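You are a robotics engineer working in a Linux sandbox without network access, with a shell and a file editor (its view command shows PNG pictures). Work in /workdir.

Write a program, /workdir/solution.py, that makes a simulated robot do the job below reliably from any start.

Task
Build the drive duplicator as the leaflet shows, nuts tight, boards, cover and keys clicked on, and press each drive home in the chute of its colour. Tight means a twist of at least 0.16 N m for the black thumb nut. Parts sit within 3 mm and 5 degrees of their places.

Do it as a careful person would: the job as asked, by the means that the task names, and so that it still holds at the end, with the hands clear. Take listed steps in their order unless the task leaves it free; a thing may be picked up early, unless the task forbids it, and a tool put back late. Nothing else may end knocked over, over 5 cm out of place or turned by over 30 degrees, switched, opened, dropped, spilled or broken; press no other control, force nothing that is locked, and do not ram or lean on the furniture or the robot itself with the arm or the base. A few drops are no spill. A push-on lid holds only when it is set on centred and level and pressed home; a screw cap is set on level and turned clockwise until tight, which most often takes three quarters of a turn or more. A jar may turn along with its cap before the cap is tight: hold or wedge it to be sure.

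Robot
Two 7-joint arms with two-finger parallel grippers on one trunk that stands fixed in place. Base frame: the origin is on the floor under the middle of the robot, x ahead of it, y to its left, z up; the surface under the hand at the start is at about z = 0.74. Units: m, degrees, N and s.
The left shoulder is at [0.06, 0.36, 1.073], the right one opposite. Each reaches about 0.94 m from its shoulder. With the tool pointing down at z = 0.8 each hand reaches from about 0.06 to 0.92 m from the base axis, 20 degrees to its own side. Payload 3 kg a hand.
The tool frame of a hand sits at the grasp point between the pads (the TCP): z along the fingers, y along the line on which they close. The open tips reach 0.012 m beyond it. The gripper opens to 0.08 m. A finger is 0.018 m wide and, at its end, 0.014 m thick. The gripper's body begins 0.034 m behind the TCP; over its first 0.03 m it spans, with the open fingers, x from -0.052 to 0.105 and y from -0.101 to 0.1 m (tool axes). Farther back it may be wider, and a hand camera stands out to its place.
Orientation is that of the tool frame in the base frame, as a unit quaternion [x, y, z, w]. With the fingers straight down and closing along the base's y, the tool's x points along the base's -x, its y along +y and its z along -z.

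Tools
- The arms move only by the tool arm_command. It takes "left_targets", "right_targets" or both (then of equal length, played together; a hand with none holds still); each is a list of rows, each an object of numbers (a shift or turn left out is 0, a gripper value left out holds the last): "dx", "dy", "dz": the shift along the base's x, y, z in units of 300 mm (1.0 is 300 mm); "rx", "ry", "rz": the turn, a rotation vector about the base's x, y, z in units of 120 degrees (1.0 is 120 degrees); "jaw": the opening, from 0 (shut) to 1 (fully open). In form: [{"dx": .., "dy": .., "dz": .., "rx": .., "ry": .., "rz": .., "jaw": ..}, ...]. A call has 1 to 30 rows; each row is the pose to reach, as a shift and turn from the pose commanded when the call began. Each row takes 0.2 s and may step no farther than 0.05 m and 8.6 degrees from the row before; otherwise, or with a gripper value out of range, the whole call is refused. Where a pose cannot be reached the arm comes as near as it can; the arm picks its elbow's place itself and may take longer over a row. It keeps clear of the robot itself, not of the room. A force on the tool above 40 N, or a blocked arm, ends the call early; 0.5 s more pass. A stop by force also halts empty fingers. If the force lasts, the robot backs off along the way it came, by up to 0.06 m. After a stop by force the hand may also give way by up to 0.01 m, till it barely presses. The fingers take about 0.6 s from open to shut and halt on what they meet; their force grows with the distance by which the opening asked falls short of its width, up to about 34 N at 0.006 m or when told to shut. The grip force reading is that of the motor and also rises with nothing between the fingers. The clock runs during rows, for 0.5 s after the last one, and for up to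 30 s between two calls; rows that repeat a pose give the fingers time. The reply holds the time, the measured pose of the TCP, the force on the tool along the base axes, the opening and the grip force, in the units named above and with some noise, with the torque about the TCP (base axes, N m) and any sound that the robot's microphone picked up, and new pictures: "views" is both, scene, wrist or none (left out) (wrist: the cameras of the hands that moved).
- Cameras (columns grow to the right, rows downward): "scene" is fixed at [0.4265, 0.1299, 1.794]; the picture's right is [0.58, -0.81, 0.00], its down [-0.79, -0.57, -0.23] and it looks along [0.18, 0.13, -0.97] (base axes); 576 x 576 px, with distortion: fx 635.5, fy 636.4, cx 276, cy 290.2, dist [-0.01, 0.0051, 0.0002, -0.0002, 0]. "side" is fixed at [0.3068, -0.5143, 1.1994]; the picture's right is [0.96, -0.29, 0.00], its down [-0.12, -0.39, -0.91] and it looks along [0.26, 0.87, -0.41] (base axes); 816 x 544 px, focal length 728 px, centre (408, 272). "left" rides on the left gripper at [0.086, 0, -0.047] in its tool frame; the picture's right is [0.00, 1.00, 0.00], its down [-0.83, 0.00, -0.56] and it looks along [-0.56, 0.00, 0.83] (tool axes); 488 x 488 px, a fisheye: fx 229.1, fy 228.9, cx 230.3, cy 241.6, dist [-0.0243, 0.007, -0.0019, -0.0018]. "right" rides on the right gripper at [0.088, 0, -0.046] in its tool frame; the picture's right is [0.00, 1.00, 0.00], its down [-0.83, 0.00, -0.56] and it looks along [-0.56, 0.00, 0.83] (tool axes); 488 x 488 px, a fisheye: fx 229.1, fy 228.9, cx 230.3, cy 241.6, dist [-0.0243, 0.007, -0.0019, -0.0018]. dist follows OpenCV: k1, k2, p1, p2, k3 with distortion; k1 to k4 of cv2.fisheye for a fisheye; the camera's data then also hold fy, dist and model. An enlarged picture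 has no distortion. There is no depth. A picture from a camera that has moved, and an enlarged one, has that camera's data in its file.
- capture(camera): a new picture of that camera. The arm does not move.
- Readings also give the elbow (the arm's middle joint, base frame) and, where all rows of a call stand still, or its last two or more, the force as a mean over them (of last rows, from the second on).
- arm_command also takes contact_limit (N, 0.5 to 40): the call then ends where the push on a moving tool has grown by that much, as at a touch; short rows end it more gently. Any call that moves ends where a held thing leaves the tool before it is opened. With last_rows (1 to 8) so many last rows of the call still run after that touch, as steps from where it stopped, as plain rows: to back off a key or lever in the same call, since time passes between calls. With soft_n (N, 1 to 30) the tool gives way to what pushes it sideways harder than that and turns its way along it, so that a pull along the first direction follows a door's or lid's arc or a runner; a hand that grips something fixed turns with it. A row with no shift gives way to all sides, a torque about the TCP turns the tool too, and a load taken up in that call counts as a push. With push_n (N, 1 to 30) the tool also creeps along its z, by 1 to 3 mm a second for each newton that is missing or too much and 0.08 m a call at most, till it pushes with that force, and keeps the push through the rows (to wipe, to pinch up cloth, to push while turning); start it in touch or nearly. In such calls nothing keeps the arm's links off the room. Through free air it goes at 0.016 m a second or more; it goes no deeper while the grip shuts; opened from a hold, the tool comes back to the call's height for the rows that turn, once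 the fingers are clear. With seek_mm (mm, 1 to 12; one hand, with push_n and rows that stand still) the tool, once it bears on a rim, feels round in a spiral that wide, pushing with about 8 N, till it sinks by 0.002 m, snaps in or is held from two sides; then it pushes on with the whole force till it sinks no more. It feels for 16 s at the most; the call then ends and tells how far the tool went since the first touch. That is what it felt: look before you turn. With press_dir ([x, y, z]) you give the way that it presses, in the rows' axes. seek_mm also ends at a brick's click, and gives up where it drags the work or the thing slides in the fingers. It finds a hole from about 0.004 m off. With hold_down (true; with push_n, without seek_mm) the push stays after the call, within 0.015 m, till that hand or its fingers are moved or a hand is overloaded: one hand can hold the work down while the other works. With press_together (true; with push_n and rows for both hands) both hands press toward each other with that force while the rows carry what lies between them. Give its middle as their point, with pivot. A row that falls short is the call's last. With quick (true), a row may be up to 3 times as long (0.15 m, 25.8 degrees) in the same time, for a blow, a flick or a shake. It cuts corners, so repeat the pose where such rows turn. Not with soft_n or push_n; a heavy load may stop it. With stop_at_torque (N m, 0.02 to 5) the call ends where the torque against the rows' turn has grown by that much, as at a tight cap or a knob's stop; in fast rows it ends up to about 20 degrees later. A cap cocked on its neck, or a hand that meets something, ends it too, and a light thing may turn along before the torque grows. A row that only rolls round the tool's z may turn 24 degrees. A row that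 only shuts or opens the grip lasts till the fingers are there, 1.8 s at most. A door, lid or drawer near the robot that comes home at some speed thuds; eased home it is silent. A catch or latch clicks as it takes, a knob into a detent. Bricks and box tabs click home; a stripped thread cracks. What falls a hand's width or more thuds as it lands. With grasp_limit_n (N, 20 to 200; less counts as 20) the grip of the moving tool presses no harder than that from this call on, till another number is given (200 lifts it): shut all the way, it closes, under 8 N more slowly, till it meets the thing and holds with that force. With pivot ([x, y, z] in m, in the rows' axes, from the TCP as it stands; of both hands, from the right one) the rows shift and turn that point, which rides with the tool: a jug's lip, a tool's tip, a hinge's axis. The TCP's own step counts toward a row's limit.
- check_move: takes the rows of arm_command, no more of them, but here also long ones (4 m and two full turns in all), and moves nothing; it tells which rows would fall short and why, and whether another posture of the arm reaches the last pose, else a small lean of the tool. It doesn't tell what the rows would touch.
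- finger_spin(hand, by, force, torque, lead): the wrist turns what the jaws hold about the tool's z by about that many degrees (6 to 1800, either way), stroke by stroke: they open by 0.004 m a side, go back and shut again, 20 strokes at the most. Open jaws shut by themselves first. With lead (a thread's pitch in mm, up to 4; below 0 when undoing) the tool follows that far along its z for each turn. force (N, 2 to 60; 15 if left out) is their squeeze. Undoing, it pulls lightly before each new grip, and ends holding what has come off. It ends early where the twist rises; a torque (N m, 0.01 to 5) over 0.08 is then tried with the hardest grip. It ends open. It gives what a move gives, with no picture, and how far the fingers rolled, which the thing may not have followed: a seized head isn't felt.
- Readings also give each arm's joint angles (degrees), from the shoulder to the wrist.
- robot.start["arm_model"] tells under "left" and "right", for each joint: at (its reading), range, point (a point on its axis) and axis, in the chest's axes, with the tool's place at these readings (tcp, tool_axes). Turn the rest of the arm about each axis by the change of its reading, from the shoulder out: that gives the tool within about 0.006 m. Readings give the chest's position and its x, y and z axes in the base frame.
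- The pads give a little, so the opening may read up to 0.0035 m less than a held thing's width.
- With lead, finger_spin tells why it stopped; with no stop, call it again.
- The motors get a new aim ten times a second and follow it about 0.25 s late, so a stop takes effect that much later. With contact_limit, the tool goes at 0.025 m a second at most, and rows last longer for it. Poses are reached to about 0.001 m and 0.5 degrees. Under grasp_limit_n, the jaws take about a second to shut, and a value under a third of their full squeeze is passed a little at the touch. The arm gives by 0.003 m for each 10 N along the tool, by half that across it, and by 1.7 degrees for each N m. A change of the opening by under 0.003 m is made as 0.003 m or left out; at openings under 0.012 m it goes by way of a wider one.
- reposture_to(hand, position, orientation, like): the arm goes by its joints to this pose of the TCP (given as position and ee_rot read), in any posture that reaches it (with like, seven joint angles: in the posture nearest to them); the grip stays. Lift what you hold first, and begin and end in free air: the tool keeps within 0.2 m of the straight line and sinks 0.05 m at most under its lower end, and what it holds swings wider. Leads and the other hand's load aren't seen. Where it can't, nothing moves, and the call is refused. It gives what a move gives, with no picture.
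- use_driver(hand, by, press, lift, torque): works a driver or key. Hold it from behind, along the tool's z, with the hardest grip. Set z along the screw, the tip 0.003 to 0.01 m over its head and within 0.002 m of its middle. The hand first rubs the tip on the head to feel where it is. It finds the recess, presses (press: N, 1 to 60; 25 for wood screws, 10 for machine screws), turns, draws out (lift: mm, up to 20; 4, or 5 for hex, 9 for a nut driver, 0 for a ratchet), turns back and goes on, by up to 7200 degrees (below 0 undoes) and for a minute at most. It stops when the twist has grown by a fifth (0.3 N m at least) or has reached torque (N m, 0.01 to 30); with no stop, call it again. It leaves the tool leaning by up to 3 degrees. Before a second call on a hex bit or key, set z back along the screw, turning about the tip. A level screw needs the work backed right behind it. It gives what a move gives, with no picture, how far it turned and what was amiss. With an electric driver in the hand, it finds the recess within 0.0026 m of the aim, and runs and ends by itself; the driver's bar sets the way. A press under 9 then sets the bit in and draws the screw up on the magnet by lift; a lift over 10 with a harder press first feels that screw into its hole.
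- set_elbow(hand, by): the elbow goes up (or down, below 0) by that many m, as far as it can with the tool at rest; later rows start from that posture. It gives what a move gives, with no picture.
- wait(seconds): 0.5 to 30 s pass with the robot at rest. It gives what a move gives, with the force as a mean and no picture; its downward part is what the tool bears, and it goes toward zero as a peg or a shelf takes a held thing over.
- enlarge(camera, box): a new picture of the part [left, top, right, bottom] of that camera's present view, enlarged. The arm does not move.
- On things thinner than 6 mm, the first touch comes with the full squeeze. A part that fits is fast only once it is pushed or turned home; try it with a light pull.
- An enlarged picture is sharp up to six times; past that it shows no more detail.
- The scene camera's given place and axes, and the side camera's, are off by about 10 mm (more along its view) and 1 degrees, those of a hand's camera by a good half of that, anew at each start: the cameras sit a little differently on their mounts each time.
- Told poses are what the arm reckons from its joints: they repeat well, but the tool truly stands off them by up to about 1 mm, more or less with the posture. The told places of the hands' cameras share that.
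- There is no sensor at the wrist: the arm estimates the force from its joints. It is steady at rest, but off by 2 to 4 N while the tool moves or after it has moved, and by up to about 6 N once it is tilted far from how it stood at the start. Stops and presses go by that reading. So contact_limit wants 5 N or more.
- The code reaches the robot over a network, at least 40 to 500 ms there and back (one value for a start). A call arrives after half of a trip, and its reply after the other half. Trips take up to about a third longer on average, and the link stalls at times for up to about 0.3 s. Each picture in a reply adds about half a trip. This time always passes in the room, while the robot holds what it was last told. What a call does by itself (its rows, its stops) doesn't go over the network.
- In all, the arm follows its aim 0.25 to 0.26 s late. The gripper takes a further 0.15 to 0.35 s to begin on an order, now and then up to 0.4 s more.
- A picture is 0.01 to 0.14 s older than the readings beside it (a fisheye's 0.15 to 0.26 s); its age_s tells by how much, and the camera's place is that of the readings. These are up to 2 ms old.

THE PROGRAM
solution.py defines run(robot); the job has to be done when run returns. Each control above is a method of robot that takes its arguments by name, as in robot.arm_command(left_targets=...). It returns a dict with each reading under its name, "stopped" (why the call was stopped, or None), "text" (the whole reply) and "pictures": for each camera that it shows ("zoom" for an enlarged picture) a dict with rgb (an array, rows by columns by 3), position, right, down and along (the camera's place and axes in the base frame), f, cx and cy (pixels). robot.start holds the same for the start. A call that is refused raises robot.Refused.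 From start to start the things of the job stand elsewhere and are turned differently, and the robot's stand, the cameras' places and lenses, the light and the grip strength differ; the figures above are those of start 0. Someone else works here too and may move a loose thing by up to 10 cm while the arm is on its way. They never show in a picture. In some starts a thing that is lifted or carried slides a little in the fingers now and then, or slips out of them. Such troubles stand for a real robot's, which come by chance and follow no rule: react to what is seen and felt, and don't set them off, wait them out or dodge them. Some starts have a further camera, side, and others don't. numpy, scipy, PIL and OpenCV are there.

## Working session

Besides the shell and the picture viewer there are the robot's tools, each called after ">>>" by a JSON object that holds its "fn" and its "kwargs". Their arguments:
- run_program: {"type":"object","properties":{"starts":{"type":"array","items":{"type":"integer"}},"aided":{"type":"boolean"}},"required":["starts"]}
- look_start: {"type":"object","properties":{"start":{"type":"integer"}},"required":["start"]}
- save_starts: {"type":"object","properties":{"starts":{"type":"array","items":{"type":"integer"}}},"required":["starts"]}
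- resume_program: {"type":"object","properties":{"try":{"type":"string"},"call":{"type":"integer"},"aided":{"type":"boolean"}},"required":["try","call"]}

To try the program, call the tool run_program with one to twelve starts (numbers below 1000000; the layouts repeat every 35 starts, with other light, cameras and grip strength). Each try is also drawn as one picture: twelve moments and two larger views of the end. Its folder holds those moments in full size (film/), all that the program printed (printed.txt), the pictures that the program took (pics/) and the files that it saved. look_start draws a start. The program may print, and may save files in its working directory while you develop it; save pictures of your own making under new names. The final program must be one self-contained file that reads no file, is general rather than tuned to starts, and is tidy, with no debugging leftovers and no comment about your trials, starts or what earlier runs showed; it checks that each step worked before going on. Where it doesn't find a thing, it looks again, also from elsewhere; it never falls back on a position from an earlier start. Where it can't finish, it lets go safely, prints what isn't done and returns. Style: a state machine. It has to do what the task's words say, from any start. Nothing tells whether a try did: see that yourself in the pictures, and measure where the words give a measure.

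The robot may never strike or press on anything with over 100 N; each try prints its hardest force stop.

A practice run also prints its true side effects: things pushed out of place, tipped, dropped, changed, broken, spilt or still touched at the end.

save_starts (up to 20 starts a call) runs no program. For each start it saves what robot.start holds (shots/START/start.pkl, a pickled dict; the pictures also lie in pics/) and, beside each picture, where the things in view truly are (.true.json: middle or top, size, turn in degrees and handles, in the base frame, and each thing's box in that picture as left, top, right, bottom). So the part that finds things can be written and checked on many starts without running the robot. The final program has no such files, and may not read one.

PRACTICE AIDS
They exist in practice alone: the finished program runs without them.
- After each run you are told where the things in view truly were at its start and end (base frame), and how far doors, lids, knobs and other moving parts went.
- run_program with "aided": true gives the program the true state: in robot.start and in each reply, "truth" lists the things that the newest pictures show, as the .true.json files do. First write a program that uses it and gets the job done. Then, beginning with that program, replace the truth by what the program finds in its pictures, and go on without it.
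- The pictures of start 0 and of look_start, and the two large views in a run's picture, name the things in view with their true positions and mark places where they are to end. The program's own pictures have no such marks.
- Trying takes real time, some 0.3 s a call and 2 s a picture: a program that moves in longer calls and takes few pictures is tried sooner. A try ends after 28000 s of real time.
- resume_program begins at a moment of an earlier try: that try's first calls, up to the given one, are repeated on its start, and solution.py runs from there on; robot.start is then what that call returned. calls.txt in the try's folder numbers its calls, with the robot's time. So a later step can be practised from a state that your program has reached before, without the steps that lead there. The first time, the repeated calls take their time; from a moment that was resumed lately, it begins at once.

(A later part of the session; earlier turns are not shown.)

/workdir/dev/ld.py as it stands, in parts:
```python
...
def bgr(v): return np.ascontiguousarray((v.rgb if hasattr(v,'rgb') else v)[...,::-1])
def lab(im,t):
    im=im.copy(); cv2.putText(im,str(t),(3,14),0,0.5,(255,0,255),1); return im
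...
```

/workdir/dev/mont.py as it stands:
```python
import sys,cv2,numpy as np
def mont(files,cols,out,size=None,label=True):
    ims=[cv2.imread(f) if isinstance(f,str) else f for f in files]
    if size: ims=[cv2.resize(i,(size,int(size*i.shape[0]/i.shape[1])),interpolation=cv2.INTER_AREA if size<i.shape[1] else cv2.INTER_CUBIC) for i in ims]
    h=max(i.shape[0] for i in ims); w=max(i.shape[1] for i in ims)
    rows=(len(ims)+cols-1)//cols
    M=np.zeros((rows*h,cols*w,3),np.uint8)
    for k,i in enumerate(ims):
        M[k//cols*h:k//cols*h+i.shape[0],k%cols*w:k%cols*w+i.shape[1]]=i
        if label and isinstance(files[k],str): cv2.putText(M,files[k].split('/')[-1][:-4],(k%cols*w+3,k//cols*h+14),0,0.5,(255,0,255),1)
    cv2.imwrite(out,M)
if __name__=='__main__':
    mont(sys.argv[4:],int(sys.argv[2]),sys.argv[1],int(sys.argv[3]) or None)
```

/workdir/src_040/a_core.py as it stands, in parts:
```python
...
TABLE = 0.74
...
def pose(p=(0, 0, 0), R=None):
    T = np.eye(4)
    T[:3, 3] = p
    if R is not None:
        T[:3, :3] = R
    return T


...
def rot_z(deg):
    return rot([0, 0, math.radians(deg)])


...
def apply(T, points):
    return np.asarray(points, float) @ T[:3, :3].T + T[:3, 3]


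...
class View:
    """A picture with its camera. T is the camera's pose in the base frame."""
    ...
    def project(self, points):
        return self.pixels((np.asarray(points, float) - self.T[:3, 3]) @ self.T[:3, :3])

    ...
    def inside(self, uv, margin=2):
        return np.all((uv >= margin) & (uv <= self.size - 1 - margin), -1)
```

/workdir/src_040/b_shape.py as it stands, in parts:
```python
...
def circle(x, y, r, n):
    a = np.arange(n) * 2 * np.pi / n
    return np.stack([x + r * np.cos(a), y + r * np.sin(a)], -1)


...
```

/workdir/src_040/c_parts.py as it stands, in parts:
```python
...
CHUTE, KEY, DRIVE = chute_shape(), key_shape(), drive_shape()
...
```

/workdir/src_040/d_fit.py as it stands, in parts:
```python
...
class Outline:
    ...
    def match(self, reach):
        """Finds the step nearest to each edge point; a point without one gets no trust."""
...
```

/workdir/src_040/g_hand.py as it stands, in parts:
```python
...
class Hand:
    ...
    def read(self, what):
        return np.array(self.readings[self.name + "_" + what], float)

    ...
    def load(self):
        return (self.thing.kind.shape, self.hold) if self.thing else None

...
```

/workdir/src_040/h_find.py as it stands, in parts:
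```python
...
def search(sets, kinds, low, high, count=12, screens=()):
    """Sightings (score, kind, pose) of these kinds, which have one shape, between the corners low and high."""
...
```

View /workdir/v/a.png

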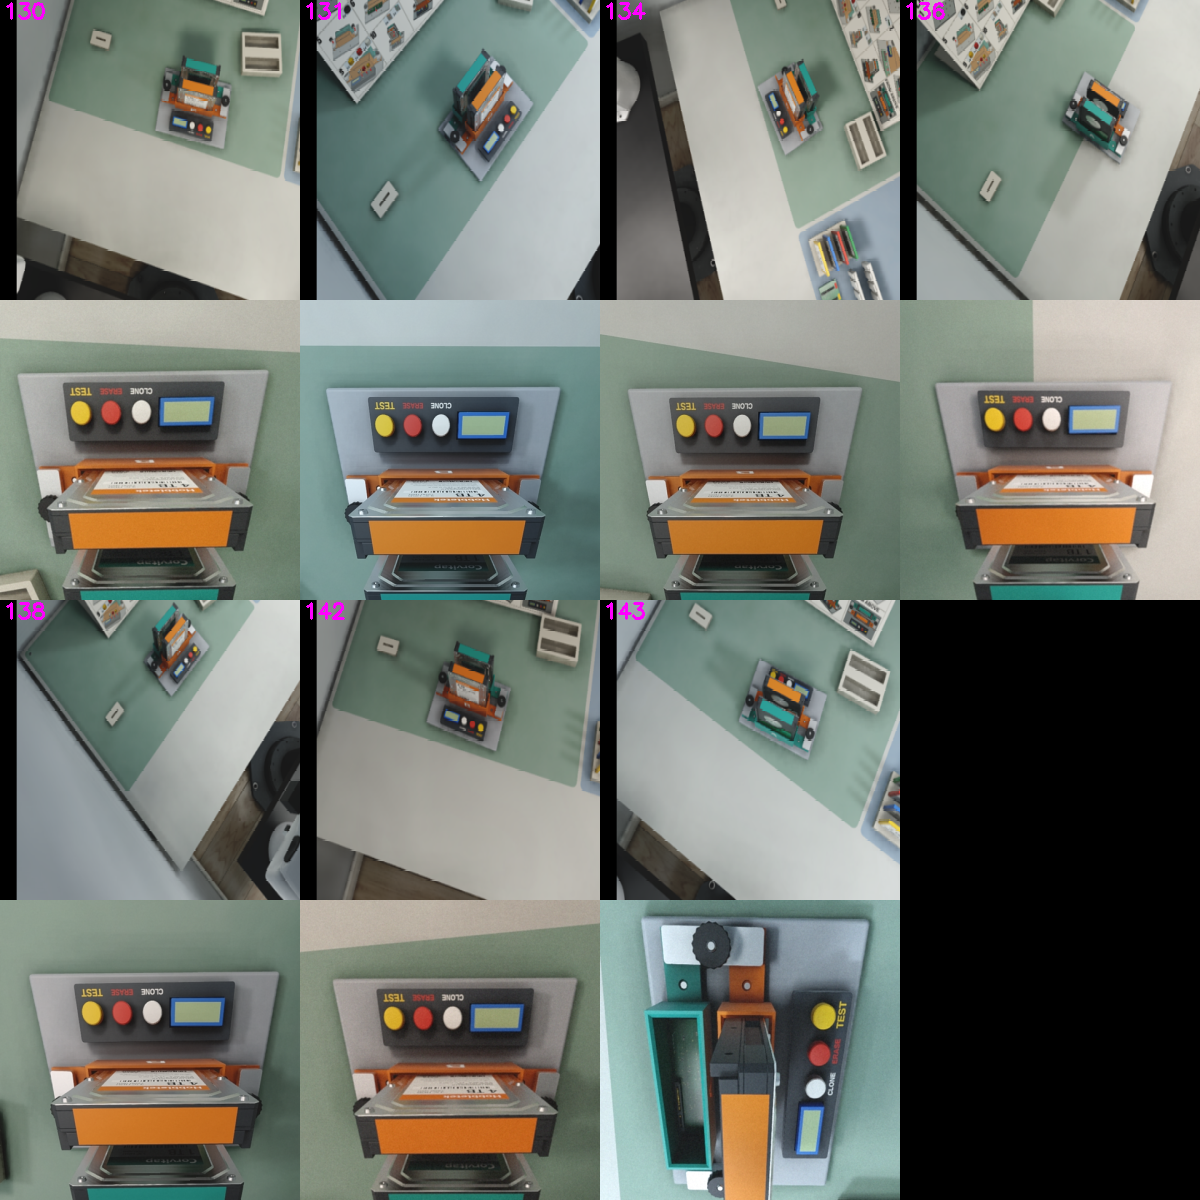

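```bash
cd /workdir; grep -n "^PLATE\|PLATE," src/c_parts.py | head -3; cat runs/042_start130/pics/200_zoom.json | cut -c1-600; echo; python3 - <<'E'
import glob,re,os
for d in sorted(glob.glob('/workdir/runs/04[12]_start*')):
    C=[l.split() for l in open(d+'/calls.txt')]
    s=''.join({'capture':'C','enlarge':'e','wait':'w','arm_command':'a','reposture_to':'r'}.get(c[3],'?') for c in C)
    st=[m.start() for m in re.finditer('Ceeeeeeeee',s)][6:]
    sc=sorted(int(os.path.basename(f).split('_')[0]) for f in glob.glob(d+'/pics/*_scene.png'))
    print(d.split('start')[1],'stations at',[(C[i][0],C[i][1]) for i in st],'scene pics',sc,'other',set(c[3] for c in C)-{'capture','enlarge','wait','arm_command','reposture_to'})
E
```

```text
9:PLATE = 10
16:    s.rim(rectangle(-104, 104, -75, 75), PLATE, trim=4, radius=3.7, weight=0.5)
24:        s.cylinder(x, y, 3, PLATE, 13, top=0.3, foot=1)

106 stations at [('210', '342.0'), ('222', '352.8')] scene pics [0, 204, 240, 1148] other set()
111 stations at [('308', '343.2'), ('320', '347.2')] scene pics [0, 202, 336] other set()
116 stations at [] scene pics [0, 204] other set()
118 stations at [('208', '239.3'), ('220', '244.9'), ('283', '341.4'), ('295', '346.9')] scene pics [0, 204, 231, 312] other set()
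123 stations at [('208', '210.4'), ('220', '213.5'), ('795', '1047.4'), ('807', '1050.9')] scene pics [0, 199, 228] other set()
124 stations at [] scene pics [0, 205] other set()
127 stations at [('799', '1060.8'), ('811', '1064.5')] scene pics [0, 202] other set()
130 stations at [('309', '375.6'), ('321', '381.3')] scene pics [0, 203, 339, 671] other set()
131 stations at [] scene pics [0, 200, 266] other set()
134 stations at [] scene pics [0, 208] other set()
136 stations at [('430', '533.4'), ('442', '539.5')] scene pics [0, 197, 465] other set()
138 stations at [('249', '329.1'), ('261', '336.0')] scene pics [0, 204, 279] other set()
142 stations at [('1016', '1380.6'), ('1028', '1384.5')] scene pics [0, 199, 1070] other set()
143 stations at [] scene pics [0, 202] other set()cat: runs/042_start130/pics/200_zoom.json: No such file or directory
```

```bash
cd /workdir; python3 - <<'E'
import glob,re,os,cv2,numpy as np,collections
z=collections.Counter()
for f in glob.glob('/workdir/runs/0[34][0-9]_start*/log.txt'):
    for b in open(f).read().split('\n== ')[1:]:
        if re.match(r'\w+ drive -> \w+ drive',b) and re.search('heard:.*(snap|click)',b):
            m=re.findall(r'inspect.*inB \[\s*\S+\s+\S+\s+([\d.]+)\s*\]',b)
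            if m: z[m[-1]]+=1
print('foot of clicked drives over the table, mm:',sorted(z.items()))
rows=[]
for n,at in ((106,210),(111,308),(118,208),(118,283),(123,208),(123,795),(127,799),(130,309),(136,430),(138,249),(142,1016)):
    d=glob.glob(f'/workdir/runs/04[12]_start{n}')[0]
    fs=sorted(((int(os.path.basename(f).split('_')[0]),f) for f in glob.glob(d+'/pics/*.png')))
    print(n,at,[k for k,f in fs if at-45<k<at+2])
E
```

```text
foot of clicked drives over the table, mm: [('19.', 56), ('20.', 2)]
106 210 [173, 174, 175, 176, 179, 180, 184, 185, 188, 189, 190, 194, 195, 198, 199, 204]
111 308 [275, 276, 277, 282, 283, 290, 291, 292, 293, 294, 295, 306, 307, 308, 309]
118 208 [170, 171, 175, 176, 177, 178, 182, 183, 184, 185, 188, 189, 193, 194, 195, 198, 199, 204, 209]
118 283 [239, 240, 241, 242, 243, 244, 247, 248, 250, 251, 252, 253, 254, 255, 256, 257, 263, 267, 271, 280]
123 208 [164, 165, 166, 167, 171, 172, 176, 177, 178, 179, 182, 183, 187, 188, 189, 190, 193, 194, 199, 206]
123 795 [777, 778, 779, 780, 781, 787, 796]
127 799 [755, 756, 757, 766, 773, 774, 775, 776, 791, 792, 793, 799]
130 309 [278, 279, 280, 284, 286, 293, 294, 295, 296, 297, 298, 309, 310]
136 430 [392, 393, 394, 399, 410, 411, 412, 413, 414, 425, 426]
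138 249 [209, 217, 218, 219, 220, 221, 237, 238, 239, 240, 241, 249]
142 1016 [980, 989, 990, 991, 992, 993, 997, 998, 999, 1000, 1001, 1012, 1013, 1014, 1015, 1016]
```

```bash
cd /workdir; cat > /tmp/r.py <<'E'
import glob,re,os,cv2,sys,numpy as np
rows=[]
for n,at in eval(sys.argv[1]):
    d=glob.glob(f'/workdir/runs/04[12]_start{n}')[0]
    fs=[f for k,f in sorted(((int(os.path.basename(f).split('_')[0]),f) for f in glob.glob(d+'/pics/*.png'))) if k>0]
    C=[l.split() for l in open(d+'/calls.txt')]
    s=''.join({'capture':'C','enlarge':'e','wait':'w','arm_command':'a','reposture_to':'r'}[c[3]] for c in C)
    idx=[i for i,c in enumerate(s) if c in 'Ce']; P=dict(zip(idx,fs))
    print(n,at,len(idx),len(fs),s[at-75:at])
    groups=[m.start()+1 for m in re.finditer('we+',s[:at-1])][-7:]
    row=[]
    for g in groups:
        im=cv2.resize(cv2.imread(P[g]),(190,190),interpolation=cv2.INTER_AREA); cv2.putText(im,f'{n}:{g+1}',(2,14),0,0.5,(255,0,255),1); row.append(im)
    rows.append(np.hstack(row))
cv2.imwrite('/workdir/v/a.png',np.vstack(rows))
E
python3 /tmp/r.py "((106,210),(111,308),(118,208),(118,283),(123,208),(123,795))"; cp v/a.png v/b.png; python3 /tmp/r.py "((127,799),(130,309),(136,430),(138,249),(142,1016))"
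```

```text
106 210 306 306 weerrrrrweeeerweerweerweeerweerweerrwCarrrrweaaaarwawrawerawerawerrrrwCrrwC
111 308 321 321 aaaawaaaaaaweeearweeaaaarweeeeeeaaaawaaaweeeearweewawrawerawerawerrrwCrrrwC
118 208 356 356 erweeerweerrrrrweerweeeerweeeerweerweeerweerrwCarrwewawrawerawerawerrwCrrwC
118 283 356 356 eeeeeeeeerwCeeeeeeeeerrawerawerawearrrrrweaaaarwawrrrrrawerawerawerrrwCrawC
123 208 342 342 eeerweerrrrrweeeerweerweeeerweerweeeerweerrwCarrrwewawrawerawerawerrrwCrrwC
123 795 342 342 aaaweeeeearrrweaaaarrrweeeeeeaaaawaaaaaaaweeearrrweaaaarrwawrawerawerawerwC
127 799 332 332 aawaaaaaaaaweeearrweaaaarrweeeeeaaaawaaaaweeeeearrweaaaawawrrawerawerawerwC
130 309 308 308 aaawaaaaaaaweeearweeaaaarweeeeeeaaaawaaaweeeearweewawrawerawerawerrrwCrrrwC
136 430 340 340 eeearrweaaaarrrrweeeeeaaaawaaaweearrrrrrrwewwarrrrrrrawerawerawerrrrwCrrawC
138 249 335 335 rwCarrweaaaarweeeeeaaaawaaaaaaaweeeeearrrrweaaaarrrwawrawerawerawerrrwCrrwC
142 1016 340 340 eaaaawaaaaweeeeearrrrrweaaaarweeeeeaaaawaaaaaaweeeeearrweaaaawwarrrwCrrrawC
```

View /workdir/v/b.png

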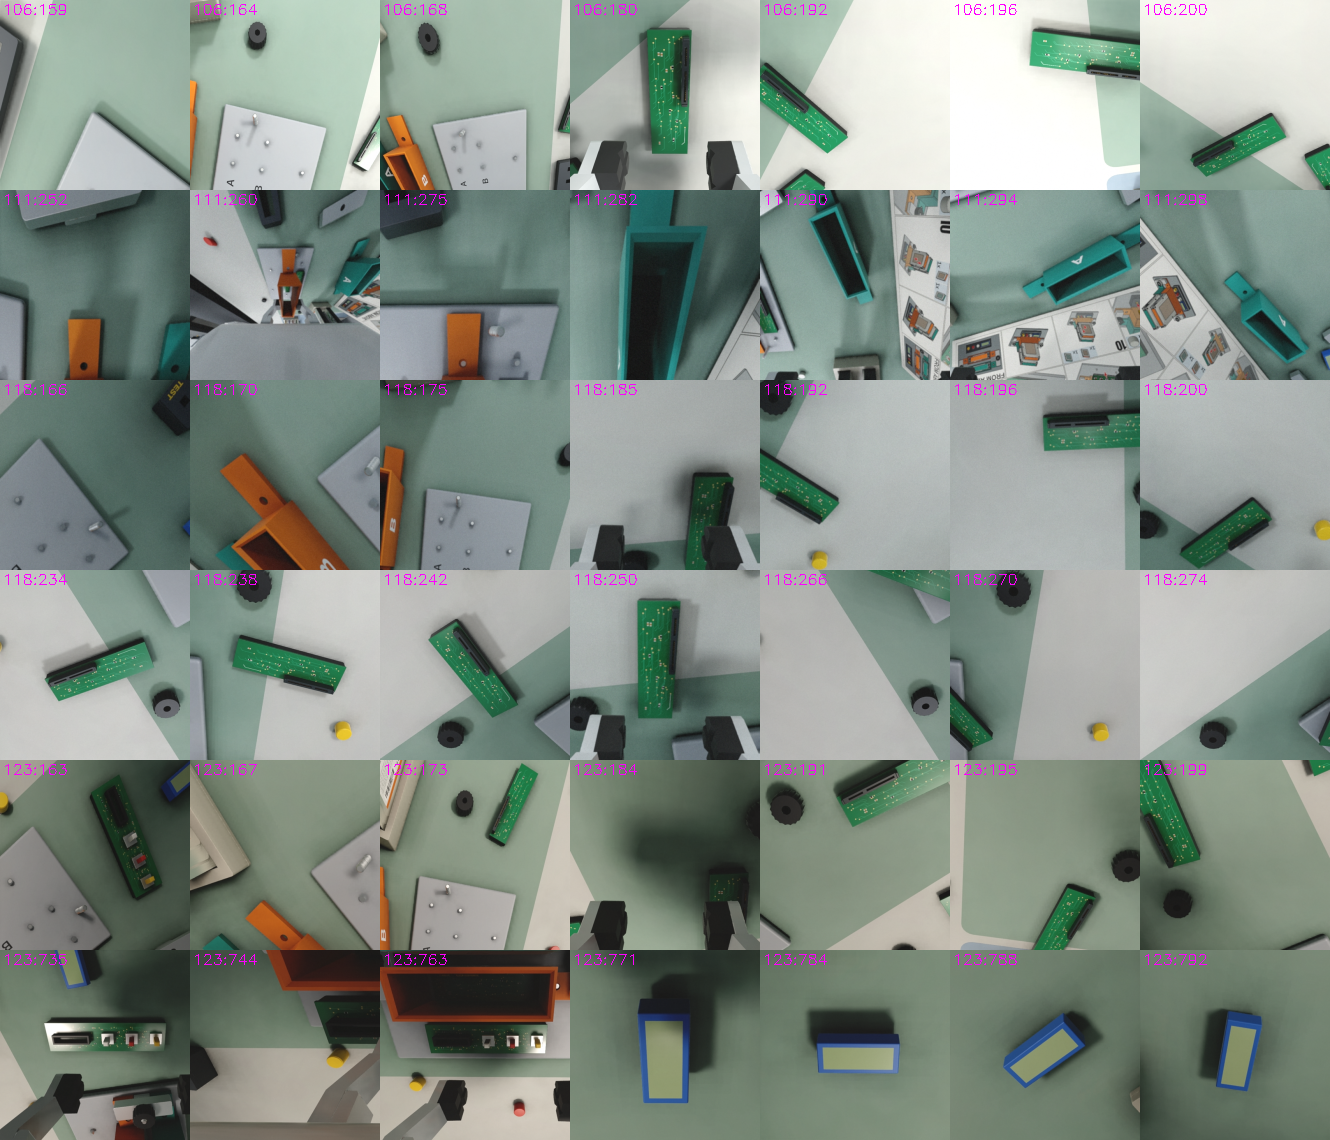

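View /workdir/v/a.png

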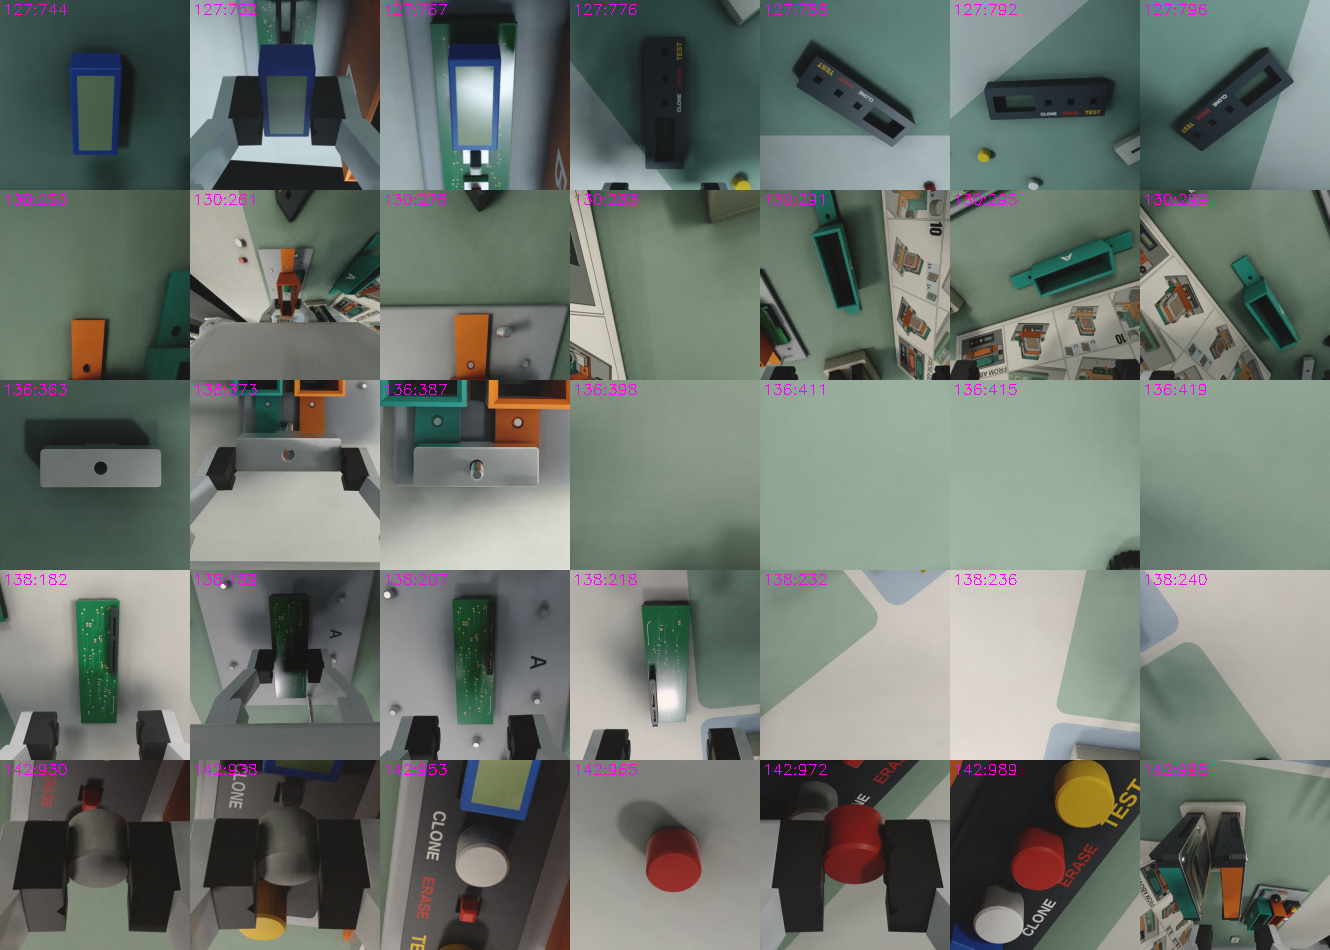

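```bash
cd /workdir; ls runs/041_start111/pics | sed -n '400,403p'; cat > /tmp/k.py <<'E'
exec(open('/workdir/dev/ld.py').read())
import json,os,re
rows=[]
for n,T0,calls in ((111,(0.81,0.119,-79),(252,260,275,282,290)),(130,(0.822,0.127,-89),(253,261,276,283,291))):
    d=glob.glob(f'/workdir/runs/04[12]_start{n}')[0]
    fs=[f for k,f in sorted(((int(os.path.basename(f).split('_')[0]),f) for f in glob.glob(d+'/pics/*.png'))) if k>0]
    C=[l.split() for l in open(d+'/calls.txt')]; P=dict(zip([i+1 for i,c in enumerate(C) if c[3] in('capture','enlarge')],fs))
    T=pose((T0[0],T0[1],TABLE),rot_z(T0[2])); row=[]
    for c in calls:
        best=None
        k=c
        while k in P:
            J=json.load(open(P[k][:-3]+'json')); J['rgb']=cv2.imread(P[k])[...,::-1]; v=View(J)
            s=v.inside(v.project(apply(T,CHUTE.point))).mean()
            if best is None or s>best[0]: best=(s,v,k)
            k+=1
        s,v,k=best; im=bgr(v).copy()
        for u in v.project(apply(T,CHUTE.point))[::3]:
            if np.abs(u).max()<5000: cv2.circle(im,tuple(map(int,u)),max(1,im.shape[0]//250),(255,0,255),-1)
        row.append(lab(cv2.resize(im,(280,280),interpolation=cv2.INTER_AREA),f'{n}:{k}'))
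    rows.append(np.hstack(row))
cv2.imwrite('/workdir/v/a.png',np.vstack(rows))
E
python3 /tmp/k.py
```

```text
309_zoom.png
313_zoom.json
313_zoom.png
314_zoom.json
```

View /workdir/v/a.png

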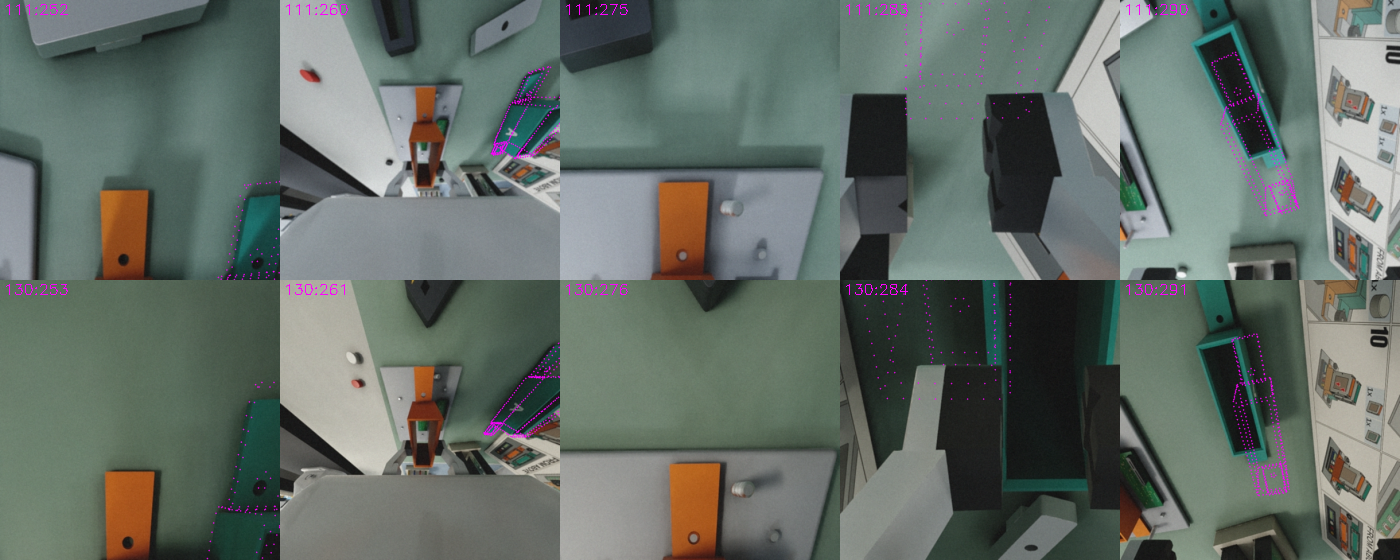

